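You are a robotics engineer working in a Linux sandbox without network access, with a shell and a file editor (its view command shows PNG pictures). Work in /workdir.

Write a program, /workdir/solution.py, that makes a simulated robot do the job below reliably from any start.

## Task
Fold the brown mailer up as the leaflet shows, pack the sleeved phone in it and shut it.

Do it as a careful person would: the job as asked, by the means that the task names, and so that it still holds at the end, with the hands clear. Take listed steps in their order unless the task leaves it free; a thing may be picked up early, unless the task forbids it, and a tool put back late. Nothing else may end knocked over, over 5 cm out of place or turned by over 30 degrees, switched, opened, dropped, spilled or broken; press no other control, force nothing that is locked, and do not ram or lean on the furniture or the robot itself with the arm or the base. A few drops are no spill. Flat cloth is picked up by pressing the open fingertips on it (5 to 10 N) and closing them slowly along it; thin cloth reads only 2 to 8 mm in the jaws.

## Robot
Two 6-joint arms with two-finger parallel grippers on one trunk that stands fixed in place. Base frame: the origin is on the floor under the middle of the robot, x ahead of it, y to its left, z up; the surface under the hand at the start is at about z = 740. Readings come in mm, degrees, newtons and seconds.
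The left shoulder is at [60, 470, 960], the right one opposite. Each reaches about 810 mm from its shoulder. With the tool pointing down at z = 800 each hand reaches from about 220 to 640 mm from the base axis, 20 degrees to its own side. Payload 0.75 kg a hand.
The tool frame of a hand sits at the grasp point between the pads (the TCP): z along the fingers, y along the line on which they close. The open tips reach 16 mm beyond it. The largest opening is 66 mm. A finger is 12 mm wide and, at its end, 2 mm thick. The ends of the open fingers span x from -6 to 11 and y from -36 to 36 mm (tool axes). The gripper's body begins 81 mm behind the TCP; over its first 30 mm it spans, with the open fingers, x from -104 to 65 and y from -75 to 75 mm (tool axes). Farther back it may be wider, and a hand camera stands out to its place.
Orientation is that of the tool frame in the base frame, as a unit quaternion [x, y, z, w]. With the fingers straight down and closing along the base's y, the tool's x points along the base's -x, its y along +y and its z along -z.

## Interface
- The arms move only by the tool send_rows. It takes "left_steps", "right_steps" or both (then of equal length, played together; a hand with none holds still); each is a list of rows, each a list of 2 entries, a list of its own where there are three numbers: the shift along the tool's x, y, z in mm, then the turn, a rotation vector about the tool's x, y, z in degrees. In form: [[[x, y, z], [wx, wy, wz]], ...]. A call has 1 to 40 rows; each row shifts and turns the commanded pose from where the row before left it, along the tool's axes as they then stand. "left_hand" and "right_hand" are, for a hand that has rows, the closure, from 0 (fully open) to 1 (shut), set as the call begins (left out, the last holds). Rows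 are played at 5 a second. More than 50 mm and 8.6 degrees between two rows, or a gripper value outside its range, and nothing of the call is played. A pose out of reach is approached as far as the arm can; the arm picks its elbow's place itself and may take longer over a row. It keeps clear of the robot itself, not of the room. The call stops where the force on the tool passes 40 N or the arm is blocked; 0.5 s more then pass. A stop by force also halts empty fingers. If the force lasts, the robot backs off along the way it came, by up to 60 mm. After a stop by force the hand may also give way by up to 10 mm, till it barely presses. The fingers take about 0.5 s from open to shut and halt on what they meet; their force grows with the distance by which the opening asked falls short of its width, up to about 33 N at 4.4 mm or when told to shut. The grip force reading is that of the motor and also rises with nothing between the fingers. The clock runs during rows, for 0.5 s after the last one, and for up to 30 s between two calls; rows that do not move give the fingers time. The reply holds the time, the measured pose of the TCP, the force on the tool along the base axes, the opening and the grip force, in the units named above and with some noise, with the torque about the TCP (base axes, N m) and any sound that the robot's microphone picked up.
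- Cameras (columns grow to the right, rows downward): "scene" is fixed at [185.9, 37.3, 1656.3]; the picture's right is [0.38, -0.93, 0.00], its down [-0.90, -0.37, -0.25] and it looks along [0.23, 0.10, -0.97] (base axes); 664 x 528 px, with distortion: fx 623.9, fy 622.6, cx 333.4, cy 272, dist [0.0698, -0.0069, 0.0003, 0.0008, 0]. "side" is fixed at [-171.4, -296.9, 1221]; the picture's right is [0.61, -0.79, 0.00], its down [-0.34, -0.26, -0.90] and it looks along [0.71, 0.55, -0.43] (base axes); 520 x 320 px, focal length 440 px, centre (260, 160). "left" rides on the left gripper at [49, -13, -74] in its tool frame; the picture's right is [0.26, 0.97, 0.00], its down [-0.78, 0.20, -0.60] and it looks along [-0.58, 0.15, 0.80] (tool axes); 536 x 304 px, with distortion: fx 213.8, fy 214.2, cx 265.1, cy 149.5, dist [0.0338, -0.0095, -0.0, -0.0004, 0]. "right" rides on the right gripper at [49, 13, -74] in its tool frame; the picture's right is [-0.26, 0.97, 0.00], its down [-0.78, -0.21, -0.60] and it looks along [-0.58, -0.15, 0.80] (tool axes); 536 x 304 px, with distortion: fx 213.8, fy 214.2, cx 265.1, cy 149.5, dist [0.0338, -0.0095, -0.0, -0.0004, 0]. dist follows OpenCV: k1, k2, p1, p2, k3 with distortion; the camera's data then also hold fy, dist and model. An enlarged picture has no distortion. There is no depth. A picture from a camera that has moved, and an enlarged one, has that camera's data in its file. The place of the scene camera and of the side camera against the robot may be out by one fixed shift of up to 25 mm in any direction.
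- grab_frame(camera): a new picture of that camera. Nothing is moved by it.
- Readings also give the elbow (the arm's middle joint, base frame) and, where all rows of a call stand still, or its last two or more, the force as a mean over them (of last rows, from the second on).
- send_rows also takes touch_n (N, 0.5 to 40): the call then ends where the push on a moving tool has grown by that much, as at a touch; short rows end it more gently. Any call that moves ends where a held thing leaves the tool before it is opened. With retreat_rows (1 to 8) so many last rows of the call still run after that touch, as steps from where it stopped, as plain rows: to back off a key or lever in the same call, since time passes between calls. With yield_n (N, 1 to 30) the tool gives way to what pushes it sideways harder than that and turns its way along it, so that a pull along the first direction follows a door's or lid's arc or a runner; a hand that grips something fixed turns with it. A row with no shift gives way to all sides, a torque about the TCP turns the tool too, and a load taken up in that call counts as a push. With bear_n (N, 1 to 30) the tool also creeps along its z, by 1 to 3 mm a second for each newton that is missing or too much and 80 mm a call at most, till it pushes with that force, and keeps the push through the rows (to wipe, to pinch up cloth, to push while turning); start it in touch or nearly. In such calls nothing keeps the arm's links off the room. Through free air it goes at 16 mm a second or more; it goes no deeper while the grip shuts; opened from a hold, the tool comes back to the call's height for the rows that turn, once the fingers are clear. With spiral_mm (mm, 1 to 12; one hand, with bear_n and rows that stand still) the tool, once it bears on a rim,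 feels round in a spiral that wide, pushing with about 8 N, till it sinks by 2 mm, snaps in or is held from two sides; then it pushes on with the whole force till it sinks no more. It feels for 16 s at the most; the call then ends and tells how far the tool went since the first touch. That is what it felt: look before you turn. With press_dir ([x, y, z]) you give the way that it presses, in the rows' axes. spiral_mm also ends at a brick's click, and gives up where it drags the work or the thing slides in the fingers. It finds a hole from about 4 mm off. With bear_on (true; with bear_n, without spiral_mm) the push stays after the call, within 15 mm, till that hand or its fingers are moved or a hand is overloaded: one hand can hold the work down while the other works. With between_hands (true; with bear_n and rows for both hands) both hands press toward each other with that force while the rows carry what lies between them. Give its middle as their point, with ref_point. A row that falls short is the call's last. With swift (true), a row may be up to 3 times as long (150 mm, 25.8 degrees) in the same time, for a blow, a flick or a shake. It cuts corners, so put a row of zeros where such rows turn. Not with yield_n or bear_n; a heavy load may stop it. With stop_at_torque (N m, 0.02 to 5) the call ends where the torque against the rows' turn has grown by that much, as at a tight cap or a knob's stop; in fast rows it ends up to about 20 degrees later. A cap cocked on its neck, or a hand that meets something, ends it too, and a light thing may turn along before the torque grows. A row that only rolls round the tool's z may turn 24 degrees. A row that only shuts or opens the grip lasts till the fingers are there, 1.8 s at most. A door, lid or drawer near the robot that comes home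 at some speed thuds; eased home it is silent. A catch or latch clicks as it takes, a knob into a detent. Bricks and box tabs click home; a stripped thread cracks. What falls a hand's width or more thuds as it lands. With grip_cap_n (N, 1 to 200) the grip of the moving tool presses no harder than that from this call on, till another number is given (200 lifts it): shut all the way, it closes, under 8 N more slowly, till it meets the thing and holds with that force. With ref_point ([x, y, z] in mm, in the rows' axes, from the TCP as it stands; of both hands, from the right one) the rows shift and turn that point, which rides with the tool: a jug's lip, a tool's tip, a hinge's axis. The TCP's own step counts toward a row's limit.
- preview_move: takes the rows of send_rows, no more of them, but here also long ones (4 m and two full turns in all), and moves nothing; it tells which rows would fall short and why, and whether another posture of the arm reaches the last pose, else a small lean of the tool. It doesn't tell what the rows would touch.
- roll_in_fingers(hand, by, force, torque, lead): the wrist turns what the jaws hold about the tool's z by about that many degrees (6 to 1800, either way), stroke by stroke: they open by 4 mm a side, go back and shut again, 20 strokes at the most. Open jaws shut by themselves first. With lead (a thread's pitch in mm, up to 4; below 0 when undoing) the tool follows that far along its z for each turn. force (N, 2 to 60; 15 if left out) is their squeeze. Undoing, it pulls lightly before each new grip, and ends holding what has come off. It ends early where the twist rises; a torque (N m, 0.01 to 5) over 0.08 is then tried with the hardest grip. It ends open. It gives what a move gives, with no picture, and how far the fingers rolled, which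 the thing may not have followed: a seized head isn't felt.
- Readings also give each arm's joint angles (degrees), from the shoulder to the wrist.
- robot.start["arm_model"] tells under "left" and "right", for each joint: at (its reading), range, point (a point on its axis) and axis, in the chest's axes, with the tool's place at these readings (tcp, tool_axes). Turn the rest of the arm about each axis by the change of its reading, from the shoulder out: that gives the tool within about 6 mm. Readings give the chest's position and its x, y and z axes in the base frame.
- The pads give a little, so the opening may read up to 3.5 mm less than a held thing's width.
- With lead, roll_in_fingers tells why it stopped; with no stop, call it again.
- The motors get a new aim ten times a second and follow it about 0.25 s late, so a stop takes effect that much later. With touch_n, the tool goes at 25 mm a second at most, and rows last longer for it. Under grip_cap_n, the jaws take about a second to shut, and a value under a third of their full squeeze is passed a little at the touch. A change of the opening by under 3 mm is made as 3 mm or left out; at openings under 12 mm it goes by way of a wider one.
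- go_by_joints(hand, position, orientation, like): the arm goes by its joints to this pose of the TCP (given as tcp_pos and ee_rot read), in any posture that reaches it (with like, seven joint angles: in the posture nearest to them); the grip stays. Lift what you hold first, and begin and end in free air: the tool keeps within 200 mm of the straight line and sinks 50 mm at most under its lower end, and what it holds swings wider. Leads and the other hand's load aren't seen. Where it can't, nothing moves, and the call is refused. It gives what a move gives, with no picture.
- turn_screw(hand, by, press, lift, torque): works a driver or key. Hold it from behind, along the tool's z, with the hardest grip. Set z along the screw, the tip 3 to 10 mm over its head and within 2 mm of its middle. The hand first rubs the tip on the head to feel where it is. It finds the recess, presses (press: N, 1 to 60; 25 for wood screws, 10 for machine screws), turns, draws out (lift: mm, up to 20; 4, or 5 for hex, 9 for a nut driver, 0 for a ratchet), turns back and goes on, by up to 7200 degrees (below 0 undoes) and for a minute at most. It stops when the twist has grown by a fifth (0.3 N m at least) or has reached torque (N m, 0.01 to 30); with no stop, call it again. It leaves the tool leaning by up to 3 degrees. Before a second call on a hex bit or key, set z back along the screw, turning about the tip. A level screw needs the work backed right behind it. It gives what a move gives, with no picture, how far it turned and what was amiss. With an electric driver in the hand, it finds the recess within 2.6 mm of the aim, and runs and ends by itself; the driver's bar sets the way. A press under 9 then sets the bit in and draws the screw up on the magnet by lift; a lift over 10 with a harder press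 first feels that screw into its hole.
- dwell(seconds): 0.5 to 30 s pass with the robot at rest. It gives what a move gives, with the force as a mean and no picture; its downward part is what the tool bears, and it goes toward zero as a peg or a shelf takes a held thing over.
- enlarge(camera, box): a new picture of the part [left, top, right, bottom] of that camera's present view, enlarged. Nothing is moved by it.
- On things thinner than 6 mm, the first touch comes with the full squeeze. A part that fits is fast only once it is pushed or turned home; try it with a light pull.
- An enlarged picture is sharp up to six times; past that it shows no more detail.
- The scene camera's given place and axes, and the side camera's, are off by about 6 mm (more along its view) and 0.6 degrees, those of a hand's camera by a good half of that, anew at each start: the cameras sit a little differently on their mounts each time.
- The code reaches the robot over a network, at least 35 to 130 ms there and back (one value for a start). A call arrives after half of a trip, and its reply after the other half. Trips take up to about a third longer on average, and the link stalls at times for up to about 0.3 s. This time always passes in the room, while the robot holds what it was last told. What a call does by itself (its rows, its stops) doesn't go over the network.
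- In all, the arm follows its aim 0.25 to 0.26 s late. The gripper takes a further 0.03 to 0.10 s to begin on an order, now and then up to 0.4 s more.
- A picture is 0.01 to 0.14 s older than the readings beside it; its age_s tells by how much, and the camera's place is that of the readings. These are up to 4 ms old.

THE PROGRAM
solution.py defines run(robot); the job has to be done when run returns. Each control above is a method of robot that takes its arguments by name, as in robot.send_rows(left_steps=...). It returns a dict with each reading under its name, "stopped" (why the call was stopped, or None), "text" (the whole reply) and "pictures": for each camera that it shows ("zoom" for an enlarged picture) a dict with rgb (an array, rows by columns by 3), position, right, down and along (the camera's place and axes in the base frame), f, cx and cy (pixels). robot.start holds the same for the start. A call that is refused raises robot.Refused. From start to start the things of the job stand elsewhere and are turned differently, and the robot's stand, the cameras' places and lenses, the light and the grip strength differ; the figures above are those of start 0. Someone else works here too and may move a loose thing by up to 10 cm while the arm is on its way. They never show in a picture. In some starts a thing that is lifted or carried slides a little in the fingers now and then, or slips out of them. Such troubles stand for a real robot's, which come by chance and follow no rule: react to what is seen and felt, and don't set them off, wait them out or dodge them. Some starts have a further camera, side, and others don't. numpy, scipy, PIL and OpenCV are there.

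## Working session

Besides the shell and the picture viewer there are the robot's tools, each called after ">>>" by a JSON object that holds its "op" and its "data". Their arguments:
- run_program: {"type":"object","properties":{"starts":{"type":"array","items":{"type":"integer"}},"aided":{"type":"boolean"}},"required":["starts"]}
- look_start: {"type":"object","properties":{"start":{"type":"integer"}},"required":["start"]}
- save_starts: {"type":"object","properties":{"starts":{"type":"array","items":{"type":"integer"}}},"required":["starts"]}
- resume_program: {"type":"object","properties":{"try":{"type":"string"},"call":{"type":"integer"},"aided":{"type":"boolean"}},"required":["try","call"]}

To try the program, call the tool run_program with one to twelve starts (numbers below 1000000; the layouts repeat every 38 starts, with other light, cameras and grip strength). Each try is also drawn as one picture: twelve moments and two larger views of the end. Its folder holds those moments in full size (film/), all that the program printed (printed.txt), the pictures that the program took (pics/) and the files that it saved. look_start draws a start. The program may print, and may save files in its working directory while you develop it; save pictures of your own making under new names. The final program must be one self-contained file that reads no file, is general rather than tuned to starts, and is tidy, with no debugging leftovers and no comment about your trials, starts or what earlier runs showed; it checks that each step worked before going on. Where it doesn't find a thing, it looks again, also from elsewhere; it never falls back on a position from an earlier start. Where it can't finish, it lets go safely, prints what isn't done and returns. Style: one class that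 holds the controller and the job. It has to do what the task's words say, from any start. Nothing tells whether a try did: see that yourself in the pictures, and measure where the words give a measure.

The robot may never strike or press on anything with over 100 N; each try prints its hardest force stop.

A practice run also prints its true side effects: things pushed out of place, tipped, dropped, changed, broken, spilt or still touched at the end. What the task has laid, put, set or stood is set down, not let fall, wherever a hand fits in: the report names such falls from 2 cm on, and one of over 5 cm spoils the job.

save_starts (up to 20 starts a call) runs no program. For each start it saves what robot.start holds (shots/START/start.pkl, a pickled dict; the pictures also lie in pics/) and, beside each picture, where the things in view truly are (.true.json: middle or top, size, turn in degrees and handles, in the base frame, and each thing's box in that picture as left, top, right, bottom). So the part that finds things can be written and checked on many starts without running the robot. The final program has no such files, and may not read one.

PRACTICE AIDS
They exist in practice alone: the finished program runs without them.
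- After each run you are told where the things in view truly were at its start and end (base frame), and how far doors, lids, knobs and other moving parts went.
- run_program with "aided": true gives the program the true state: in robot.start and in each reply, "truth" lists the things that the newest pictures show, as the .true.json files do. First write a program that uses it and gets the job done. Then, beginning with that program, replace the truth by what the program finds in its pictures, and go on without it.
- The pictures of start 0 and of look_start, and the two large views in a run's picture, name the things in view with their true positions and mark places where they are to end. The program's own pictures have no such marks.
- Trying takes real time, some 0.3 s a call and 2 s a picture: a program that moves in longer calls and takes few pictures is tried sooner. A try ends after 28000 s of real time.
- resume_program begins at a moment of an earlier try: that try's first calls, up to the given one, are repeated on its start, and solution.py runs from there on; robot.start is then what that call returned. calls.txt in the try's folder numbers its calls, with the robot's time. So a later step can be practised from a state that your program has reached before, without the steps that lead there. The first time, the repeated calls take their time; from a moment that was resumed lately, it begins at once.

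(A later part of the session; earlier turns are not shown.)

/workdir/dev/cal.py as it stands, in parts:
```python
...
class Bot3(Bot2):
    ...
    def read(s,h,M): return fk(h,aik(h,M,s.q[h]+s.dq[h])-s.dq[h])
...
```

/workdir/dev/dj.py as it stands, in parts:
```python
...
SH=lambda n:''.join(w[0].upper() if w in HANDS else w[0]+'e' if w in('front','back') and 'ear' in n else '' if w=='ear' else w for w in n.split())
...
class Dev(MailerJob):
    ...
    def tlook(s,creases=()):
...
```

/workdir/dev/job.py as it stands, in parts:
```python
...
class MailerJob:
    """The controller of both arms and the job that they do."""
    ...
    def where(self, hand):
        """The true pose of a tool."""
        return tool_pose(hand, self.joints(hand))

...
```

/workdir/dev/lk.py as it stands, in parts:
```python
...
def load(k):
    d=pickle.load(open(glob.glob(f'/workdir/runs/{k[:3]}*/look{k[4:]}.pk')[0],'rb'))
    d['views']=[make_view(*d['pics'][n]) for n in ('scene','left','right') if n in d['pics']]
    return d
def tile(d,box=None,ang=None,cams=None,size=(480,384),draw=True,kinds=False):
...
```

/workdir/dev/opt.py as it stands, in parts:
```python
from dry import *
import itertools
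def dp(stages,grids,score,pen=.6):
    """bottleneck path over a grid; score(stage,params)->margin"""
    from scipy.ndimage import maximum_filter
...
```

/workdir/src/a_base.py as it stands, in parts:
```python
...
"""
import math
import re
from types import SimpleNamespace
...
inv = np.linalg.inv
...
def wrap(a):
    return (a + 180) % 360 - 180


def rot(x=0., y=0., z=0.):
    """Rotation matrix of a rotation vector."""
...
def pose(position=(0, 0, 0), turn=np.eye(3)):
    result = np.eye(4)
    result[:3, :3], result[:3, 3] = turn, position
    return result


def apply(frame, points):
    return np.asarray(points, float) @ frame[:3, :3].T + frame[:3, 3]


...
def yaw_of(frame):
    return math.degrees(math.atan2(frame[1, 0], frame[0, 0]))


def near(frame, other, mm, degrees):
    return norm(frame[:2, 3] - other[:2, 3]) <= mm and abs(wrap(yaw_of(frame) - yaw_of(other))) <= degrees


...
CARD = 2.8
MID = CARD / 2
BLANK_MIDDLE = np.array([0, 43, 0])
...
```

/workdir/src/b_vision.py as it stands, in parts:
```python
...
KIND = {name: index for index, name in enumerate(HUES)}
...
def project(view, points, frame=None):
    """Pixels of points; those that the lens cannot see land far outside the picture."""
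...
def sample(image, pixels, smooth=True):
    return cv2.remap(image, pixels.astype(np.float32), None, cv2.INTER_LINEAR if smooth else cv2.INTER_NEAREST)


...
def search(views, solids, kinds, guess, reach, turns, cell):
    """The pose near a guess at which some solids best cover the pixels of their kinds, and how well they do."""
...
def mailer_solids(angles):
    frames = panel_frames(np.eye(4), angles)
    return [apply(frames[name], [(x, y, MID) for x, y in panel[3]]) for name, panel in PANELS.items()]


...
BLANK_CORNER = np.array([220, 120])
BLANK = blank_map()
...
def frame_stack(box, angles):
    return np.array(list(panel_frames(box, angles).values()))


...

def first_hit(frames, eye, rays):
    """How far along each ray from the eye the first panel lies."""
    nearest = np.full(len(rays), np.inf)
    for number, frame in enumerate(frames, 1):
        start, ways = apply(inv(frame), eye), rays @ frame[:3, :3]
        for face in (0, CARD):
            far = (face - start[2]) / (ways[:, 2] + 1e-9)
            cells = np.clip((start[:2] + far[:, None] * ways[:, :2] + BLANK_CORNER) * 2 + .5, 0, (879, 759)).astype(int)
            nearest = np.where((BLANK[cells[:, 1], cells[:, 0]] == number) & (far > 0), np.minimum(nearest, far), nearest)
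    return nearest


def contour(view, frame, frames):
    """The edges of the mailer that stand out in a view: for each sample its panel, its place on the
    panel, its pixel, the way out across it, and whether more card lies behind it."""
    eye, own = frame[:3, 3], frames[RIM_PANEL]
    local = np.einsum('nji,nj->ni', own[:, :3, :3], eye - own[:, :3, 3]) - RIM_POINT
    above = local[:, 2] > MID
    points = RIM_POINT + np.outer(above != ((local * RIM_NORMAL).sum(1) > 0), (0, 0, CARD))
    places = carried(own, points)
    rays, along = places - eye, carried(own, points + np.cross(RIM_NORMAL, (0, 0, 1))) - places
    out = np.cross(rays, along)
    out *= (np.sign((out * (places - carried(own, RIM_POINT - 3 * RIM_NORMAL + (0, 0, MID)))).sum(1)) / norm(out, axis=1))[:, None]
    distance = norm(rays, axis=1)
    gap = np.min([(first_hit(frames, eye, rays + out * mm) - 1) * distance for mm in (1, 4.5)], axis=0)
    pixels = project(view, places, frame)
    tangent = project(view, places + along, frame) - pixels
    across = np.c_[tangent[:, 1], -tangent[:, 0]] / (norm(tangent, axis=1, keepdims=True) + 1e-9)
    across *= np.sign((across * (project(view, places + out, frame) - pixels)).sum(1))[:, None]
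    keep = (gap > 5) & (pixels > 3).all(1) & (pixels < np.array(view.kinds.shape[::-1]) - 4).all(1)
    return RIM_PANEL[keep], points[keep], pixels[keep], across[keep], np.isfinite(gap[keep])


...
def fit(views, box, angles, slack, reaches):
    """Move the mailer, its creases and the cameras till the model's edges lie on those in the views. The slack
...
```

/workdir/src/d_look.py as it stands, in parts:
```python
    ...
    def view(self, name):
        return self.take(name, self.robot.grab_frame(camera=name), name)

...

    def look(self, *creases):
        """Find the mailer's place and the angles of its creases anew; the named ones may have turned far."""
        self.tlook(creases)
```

View /tmp/o.png

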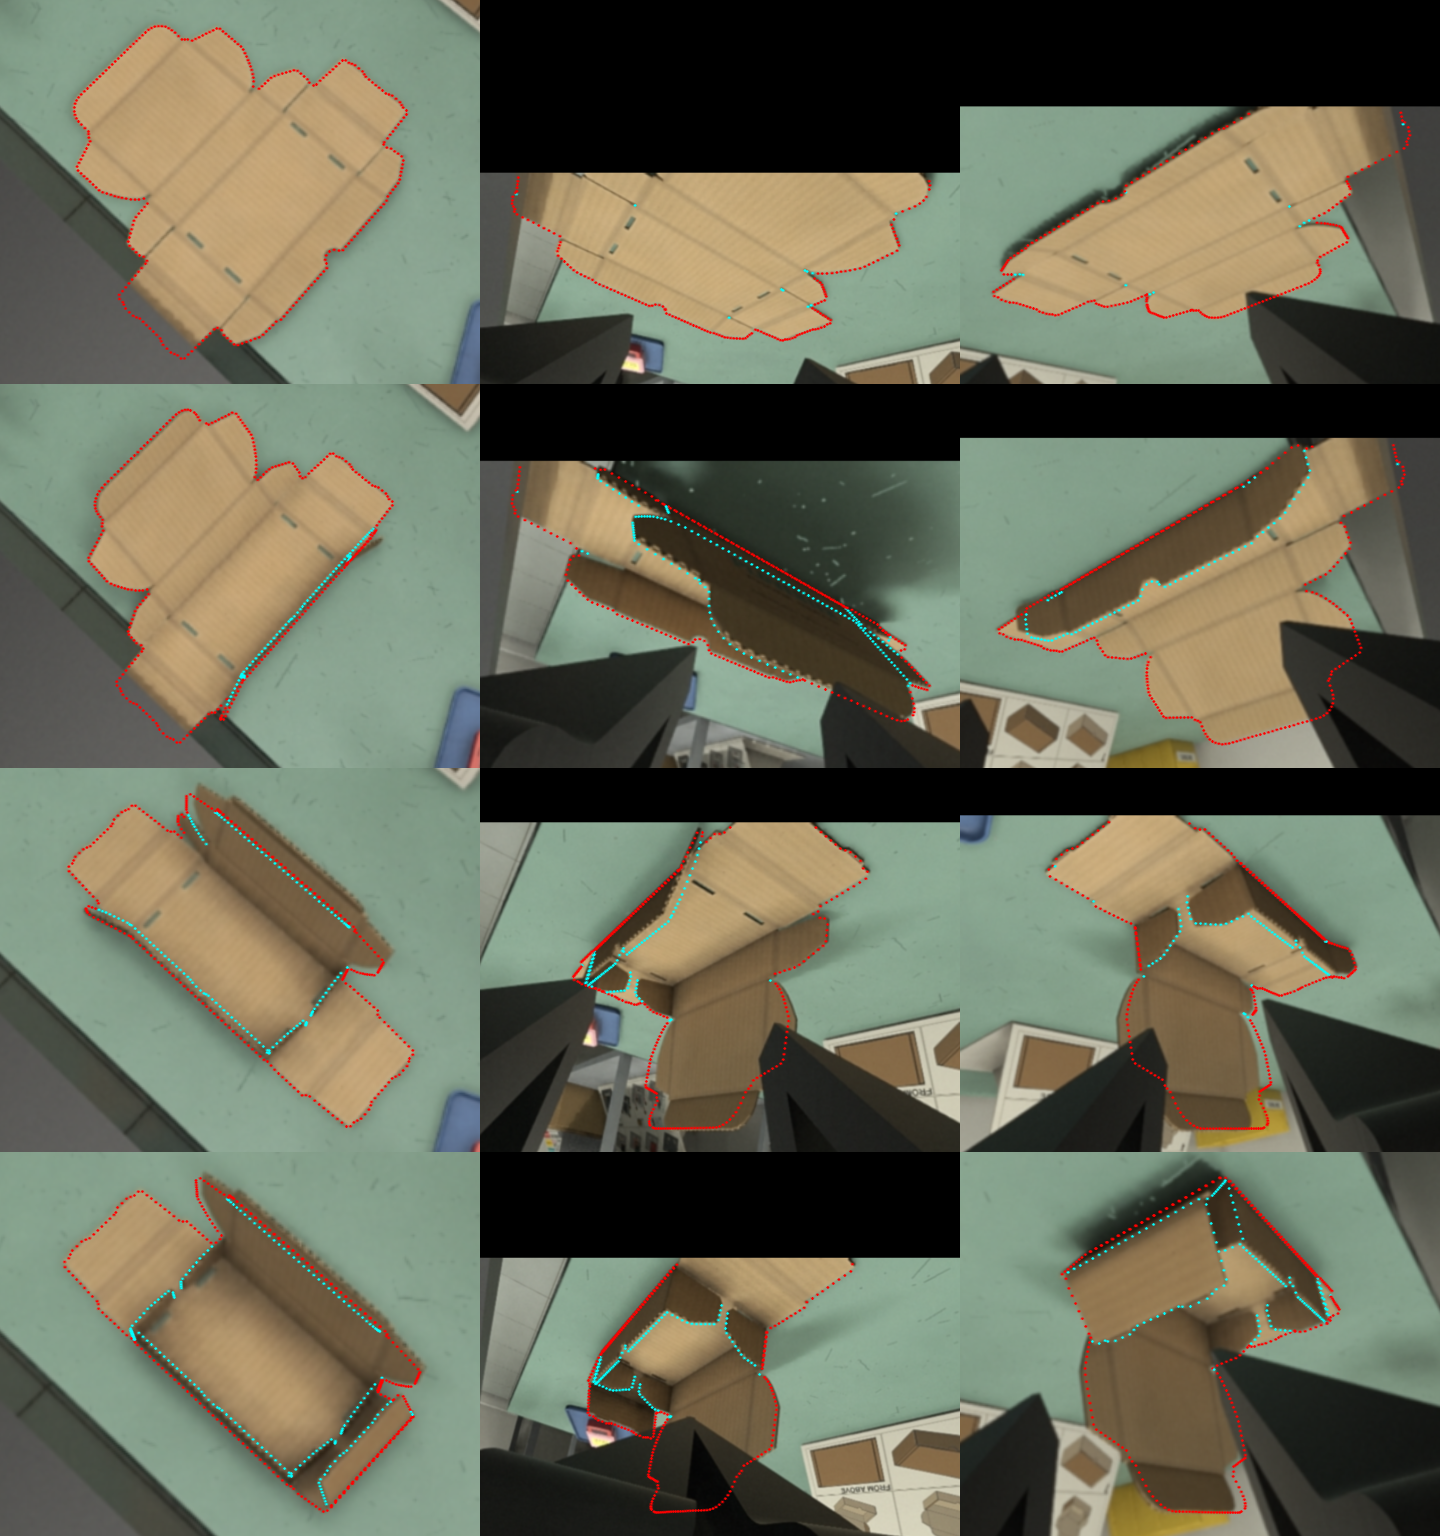

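```bash
cd /workdir; python3 - <<'E'
p='src/b_vision.py'; t=open(p).read()
a=t.index("def first_hit"); b=t.index("def contour")
t=t[:a]+'''def hit(number, frame, eye, rays, face):
    """How far along each ray from the eye a panel lies; infinite for the rays that pass it."""
    start, ways = (eye - frame[:3, 3]) @ frame[:3, :3], rays @ frame[:3, :3]
    far = (face - start[2]) / (ways[:, 2] + 1e-9)
    x, y = (np.clip((start[i] + BLANK_CORNER[i] + far * ways[:, i]) * 2 + .5, 0, BLANK.shape[1 - i] - 1).astype(int) for i in (0, 1))
    return np.where((BLANK[y, x] == number) & (far > 0), far, np.inf)


def first_hit(frames, eye, rays):
    return np.min([hit(number, frame, eye, rays, face) for number, frame in enumerate(frames, 1) for face in (0, CARD)], axis=0)


def judge(view, middle):
    """A function that tells how badly some panel frames explain a view: by card in the wrong
    place, and by changes of shade within a panel."""
    eye = view.frame[:3, 3]
    grid = np.mgrid[-230:231:5, -230:231:5].reshape(2, -1).T
    points = middle + grid @ np.linalg.svd([middle - eye])[2][1:]
    pixels = project(view, points)[None]
    kinds, shade = sample(view.kinds, pixels, smooth=False)[0], np.log(sample(view.rgb, pixels)[0, :, 0] + 8)
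    plain = np.isin(kinds, (KIND['card'], KIND['table'], KIND['tray']))
    rays, card, shade = points[plain] - eye, kinds[plain] == KIND['card'], shade[plain]
    known = {}

    def cost(frames):
        depths = [np.full(len(rays), 1e9)]
        for number, frame in enumerate(frames, 1):
            if number not in known or (known[number][0] != frame).any():
                known[number] = frame, hit(number, frame, eye, rays, MID)
            depths.append(known[number][1])
        panel = np.argmin(depths, axis=0)
        both = card & (panel > 0)
        means = np.bincount(panel[both], shade[both]) / np.bincount(panel[both]).clip(1)
        return (card != (panel > 0)).sum() + np.minimum(((shade[both] - means[panel[both]]) / .5) ** 2, .7).sum()

    return cost


def bend_to_match(views, box, angles, creases):
    """The pose of the mailer, and the angles of some creases, that explain the views best."""
    judges = [judge(view, apply(box, BLANK_MIDDLE + (0, 0, 40))) for view in views]

    def state(x):
        return box @ pose((x[0], x[1], 0), rot(z=x[2] / 2)), {**angles, **dict(zip(creases, x[3:]))}

    def cost(x):
        frames = frame_stack(*state(x))
        return sum(one(frames) for one in judges) + .05 * abs(x - old).sum()

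    old = np.array([0, 0, 0] + [angles[name] for name in creases], float)
    grid = np.linspace(0, 90, (1, 19, 10, 6)[len(creases)])
    best = min([old] + [np.r_[0, 0, 0, shape] for shape in itertools.product(grid, repeat=len(creases))], key=cost)
    least, moves = cost(best), np.eye(len(old))
    moves = np.vstack([moves, moves[3:-1] - moves[4:]])
    for size in (12, 6, 6, 3, 3):
        for move in np.vstack([moves, -moves]) * size:
            while (trial := cost(best + move)) < least:
                best, least = best + move, trial
    return state(best)


'''+t[b:]
open(p,'w').write(t)
p='src/a_base.py'; t=open(p).read()
t=t.replace("import math\n","import itertools\nimport math\n")
open(p,'w').write(t)
p='src/d_look.py'; t=open(p).read()
a=t.index("    def look(self")
t=t[:a]+'''    def match(self, views, creases):
        """The mailer's pose and angles in some views, and the share of its outline that they bear out."""
        box, _ = search(views[:1], mailer_solids(self.angle), ('card',), self.box, 132, np.arange(-40, 41, 4), 4)
        box, angles = bend_to_match(views, box, self.angle, creases)
        slack = {name: 10 if name in creases else 4 if abs(angle) > 4 else 1 for name, angle in angles.items() if name != 'base'}
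        box, angles, _, share = fit(views, box, angles, {**slack, 'box': (8, 4), 'camera': (1, .25)}, (8, 5, 3, 2, 2))
        return box, angles, share

    def look(self, *creases):
        """Find the mailer's place and the angles of its creases anew; the named ones may have turned far."""
        self.tlook(creases)
'''
open(p,'w').write(t)
E
cd dev; cat > t6.py <<'E'
from lk import *
import sys,time
ks=sys.argv[1:] or [f[14:17]+'_'+f[-5:-3] for f in sorted(glob.glob('/workdir/runs/0[6-9]*/look*.pk')) if f[14:17] in('067','068','077','078','079','081')]
rows=[]
for k in ks:
    d=load(k); j=MailerJob.__new__(MailerJob); j.box,j.angle=d['old']; cr=list(d['creases'])
    if not near(j.box,d['box'],100,30): j.box=d['box']@pose((8,-6,0),rot(z=5))
    if cr==['front']: cr+=['left front ear','right front ear']
    if cr==['back']: cr+=['lid']
    if cr==['lid']: cr+=['tuck']
    t=time.time(); box,ang,share=j.match(d['views'],cr); t=time.time()-t
    print(k,f'{t:.1f}s {share:.2f}',apply(inv(d['box']),box[:3,3])[:2],round(wrap(yaw_of(box)-yaw_of(d['box'])),1),' '.join(f"{SH(n)}{'*'*(n in cr)} {ang[n]:.0f}/{d['angle'][n]:.0f}{'?'*(n not in d['fresh'])}" for n in ang if n in cr or abs(ang[n]-d['angle'][n])>3))
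    if sys.argv[1:]: rows.append(tile(d,box,ang))
if rows: cv2.imwrite('/tmp/o.png',np.vstack(rows))
E
python3 t6.py
```

```text
067_01 0.9s 0.84 [ 0.2 -0.2] 0.0 front* 15/16 Lfe* 1/0 Rfe* 0/0?
067_02 0.5s 0.84 [ 0.1 -0.2] -0.1 tuck* 16/16
067_03 1.0s 0.82 [0.1 0.4] -0.2 front* 89/89 Lfe* -22/-21 Rfe* -21/0?
067_04 0.8s 0.75 [ 1.2 -0.8] -0.1 back* 45/45 lid* 1/1
067_05 0.4s 0.80 [0.4 0.1] -0.1 Rfe 0/-21
067_06 1.0s 0.79 [0.5 0.6] 0.1 back* 83/81 lid* 6/7
067_07 0.5s 0.78 [ 0.1 -0.4] -0.1 front 85/88?
067_08 0.7s 0.79 [-0.1  1.1] 0.2 back 77/81? Rfe* 8/8 Rbe* 87/-1?
067_09 0.6s 0.74 [-0.1  0.2] -0.1 back 77/81? Rbe -1/87
067_10 1.0s 0.80 [-0.2  0.6] -0.1 back 77/81? Rfe* 31/32 Rbe* 87/87?
067_11 0.4s 0.78 [ 0.1 -0. ] 0.0 front 86/89? back 77/81?
067_12 0.7s 0.81 [-0.6 -0.1] -0.1 front 80/89? back 77/81? Rfe* 85/86 Rbe* 88/87
067_13 0.8s 0.81 [-0.1  0.2] -0.2 front 86/89? back 77/81? Lfe* 54/55 Lbe* 86/86
067_14 0.7s 0.81 [-0.2  0.7] 0.0 front 81/89? back 78/81? Lfe* 89/88 Lbe* 86/86
067_15 0.4s 0.83 [-0.2 -0. ] -0.0 back 77/81?
067_16 1.0s 0.83 [-0.1  0.3] -0.0 back 77/81? Router* -0/0? Rtop* 4/0 Rinner* 14/18
067_17 1.4s 0.80 [-0.2  0.3] 0.4 Router* 16/52? Rtop* 41/38 Rinner* 61/64
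067_18 1.4s 0.81 [0.1 0.1] 0.0 Router* 13/14 Rtop* 42/38 Rinner* 67/70 Rfe 84/78
067_19 1.1s 0.81 [0.1 0.6] -0.0 front 84/90? Router* 9/11 Rtop* 83/109 Rinner* 101/74 Rfe 81/88
068_07 0.5s 0.79 [ 0.5 -0. ] -0.2 
068_08 0.8s 0.78 [-0.2  0.2] 0.0 back 78/81? Rbe* 86/86
068_09 0.7s 0.83 [-0.4  0.3] -0.2 front 80/88? back 78/81? Rfe* 84/85
068_10 0.7s 0.81 [0.2 0.6] -0.1 front 80/88? Lbe* 84/84
068_11 0.6s 0.82 [0.1 0.6] -0.1 front 81/88? back 78/81? Lfe* 88/88
068_12 0.5s 0.82 [-0.1 -0.3] 0.0 back 77/81?
068_13 1.1s 0.83 [-0.2  0.4] 0.1 back 78/81? Router* -0/0? Rtop* 4/0 Rinner* 14/19
068_14 1.2s 0.78 [0.  0.2] 0.0 Router* 55/52 Rtop* 14/38 Rinner* 54/26
068_15 1.4s 0.80 [0.2 0.1] -0.1 Router* 49/50 Rtop* 36/39 Rinner* 66/62
068_16 1.5s 0.78 [-0.1  0.5] 0.2 Router* 51/49 Rtop* 17/35 Rinner* 85/67
068_17 1.5s 0.77 [0.1 0.5] -0.0 Router* 50/49 Rtop* 25/34 Rinner* 78/70
077_01 1.1s 0.84 [-0.  0.] -0.1 front* 14/15 Lfe* 0/0 Rfe* 0/0?
077_02 0.8s 0.85 [ 0.1 -0.3] 0.1 tuck* 13/13
077_03 1.4s 0.84 [ 0.  -0.3] -0.2 front* 86/88 Lfe* -16/-15 Rfe* -14/0?
077_04 1.3s 0.74 [ 1.  -1.7] -0.2 back* 38/46 lid* 12/1
077_05 0.6s 0.80 [0.4 1.4] -0.1 Rfe -0/-15
077_06 1.0s 0.71 [0.5 0.4] -0.2 back* 88/88 lid* 2/2 Lbe 0/-13
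077_07 0.7s 0.76 [ 0.1 -0.3] 0.1 Rbe 0/-13
077_08 0.8s 0.78 [0.1 0. ] -0.2 back 83/88? Rbe* 86/85
077_09 0.7s 0.80 [-0.2  0.5] 0.0 front 79/88? back 83/88? Rfe* 85/86
077_10 0.7s 0.80 [0.  0.5] -0.0 front 79/88? back 83/88? Lbe* 88/88
077_11 0.7s 0.82 [-0.2  0.6] -0.2 front 81/88? back 82/88? Lfe* 86/87
077_12 0.6s 0.83 [-0.2  0.4] -0.0 back 82/88?
077_13 1.5s 0.84 [0.  0.2] 0.1 back 85/88? Router* -1/0? Rtop* 0/0 Rinner* 18/18
077_14 1.6s 0.77 [-0.1  0.7] -0.1 Router* 40/40 Rtop* 69/51 Rinner* -1/18
077_15 1.6s 0.80 [ 0.1 -0.2] -0.1 Router* 92/40? Rtop* 103/89 Rinner* 48/18? Rfe 86/89
077_16 1.6s 0.80 [-0.3  0.5] 0.2 Router* 91/40? Rtop* 126/92 Rinner* 21/18?
077_17 1.1s 0.80 [0.2 0.2] 0.1 Router* 91/89 Rtop* 102/91 Rinner* 53/18?
078_18 0.5s 0.80 [-0.2  0.4] 0.2 Rinner 19/88
078_19 0.6s 0.80 [-0.6  0.6] 0.2 Rbe 86/89
078_20 1.3s 0.82 [0.1 0.1] 0.2 Louter* -0/-0 Ltop* 0/-1 Linner* 17/18
078_21 1.2s 0.79 [ 0.  -0.4] 0.0 Louter* 53/51 Ltop* 50/58 Linner* 31/23
078_22 1.3s 0.80 [ 0.  -0.2] -0.1 Louter* 91/89 Ltop* 98/85 Linner* 63/94
078_23 0.5s 0.82 [-0.3  0.1] -0.0 
078_24 0.6s 0.81 [-0.2  0.6] -0.1 tuck 12/17? Lwing* 91/88
078_25 0.7s 0.80 [0.5 0.4] 0.2 tuck 21/17? Rwing* 36/31
078_26 0.7s 0.80 [-0.1 -0.2] 0.3 tuck 21/17? Rwing* 74/92
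078_27 0.7s 0.81 [-0.3  0.2] 0.1 back 91/88? tuck* 60/17? Lwing 91/88
078_28 0.6s 0.77 [-0.3  0. ] 0.0 back 91/88? tuck* 64/17? Lwing 91/88
078_29 0.7s 0.77 [-0.1  0.1] -0.2 back 91/88? tuck* 65/17? Lwing 91/88
079_30 0.7s 0.78 [-0.2  0. ] -0.1 tuck* 64/62 Lwing 91/88
079_31 0.7s 0.80 [-0.3  0.4] 0.0 Lwing 91/88
079_32 1.0s 0.86 [ 0.  -0.1] 0.1 lid* 51/53 tuck* 47/52
079_33 0.6s 0.92 [-1.8  0.8] -0.0 tuck 61/65
079_34 0.5s 0.90 [-0.8  1.1] 0.2 
079_35 0.6s 0.88 [-1.   0.9] -0.0 
079_36 0.7s 0.79 [-0.6  1.3] 0.1 
079_37 0.8s 0.79 [-0.5  1.1] -0.0 lid* 51/53 tuck* 65/65
079_38 0.6s 0.79 [-0.6  1.2] -0.0 
079_39 0.6s 0.79 [-0.6  1. ] -0.0 
079_40 0.6s 0.79 [-0.5  1.2] -0.0 
079_41 0.6s 0.79 [-0.6  1.1] -0.0 
079_42 1.0s 0.79 [-0.5  1.1] 0.0 lid* 51/53 tuck* 65/65
081_24 0.8s 0.80 [0.2 0.1] -0.0 Lwing* 97/92
081_25 0.6s 0.80 [0.1 0. ] 0.0 Lwing 96/92 Rwing* 94/96
081_26 0.6s 0.78 [0.  0.2] 0.1 tuck* 66/63 Lwing 96/92
081_27 0.5s 0.79 [-0.2 -0.1] -0.1 Lwing 96/92
081_28 1.1s 0.84 [-0.4  0.7] 0.0 lid* 42/44 tuck* 62/66
081_29 0.7s 0.83 [-0.4  0.5] -0.1 
081_30 0.7s 0.82 [-0.4  0.8] 0.1 back 93/90
081_31 1.1s 0.87 [-0.1  0.6] -0.1 lid* 50/52 tuck* 57/60
081_32 0.7s 0.85 [-0.8  0.2] -0.0 
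081_33 1.1s 0.94 [-0.8 -0.2] -0.1 lid* 93/92 tuck* 96/88
```

```bash
cd /workdir/dev; python3 t6.py 078_26 077_15 078_22 081_33
```

```text
078_26 0.7s 0.80 [-0.1 -0.2] 0.3 tuck 21/17? Rwing* 74/92
077_15 1.2s 0.80 [ 0.1 -0.2] -0.1 Router* 92/40? Rtop* 103/89 Rinner* 48/18? Rfe 86/89
078_22 1.1s 0.80 [ 0.  -0.2] -0.1 Louter* 91/89 Ltop* 98/85 Linner* 63/94
081_33 0.9s 0.94 [-0.8 -0.2] -0.1 lid* 93/92 tuck* 96/88
```

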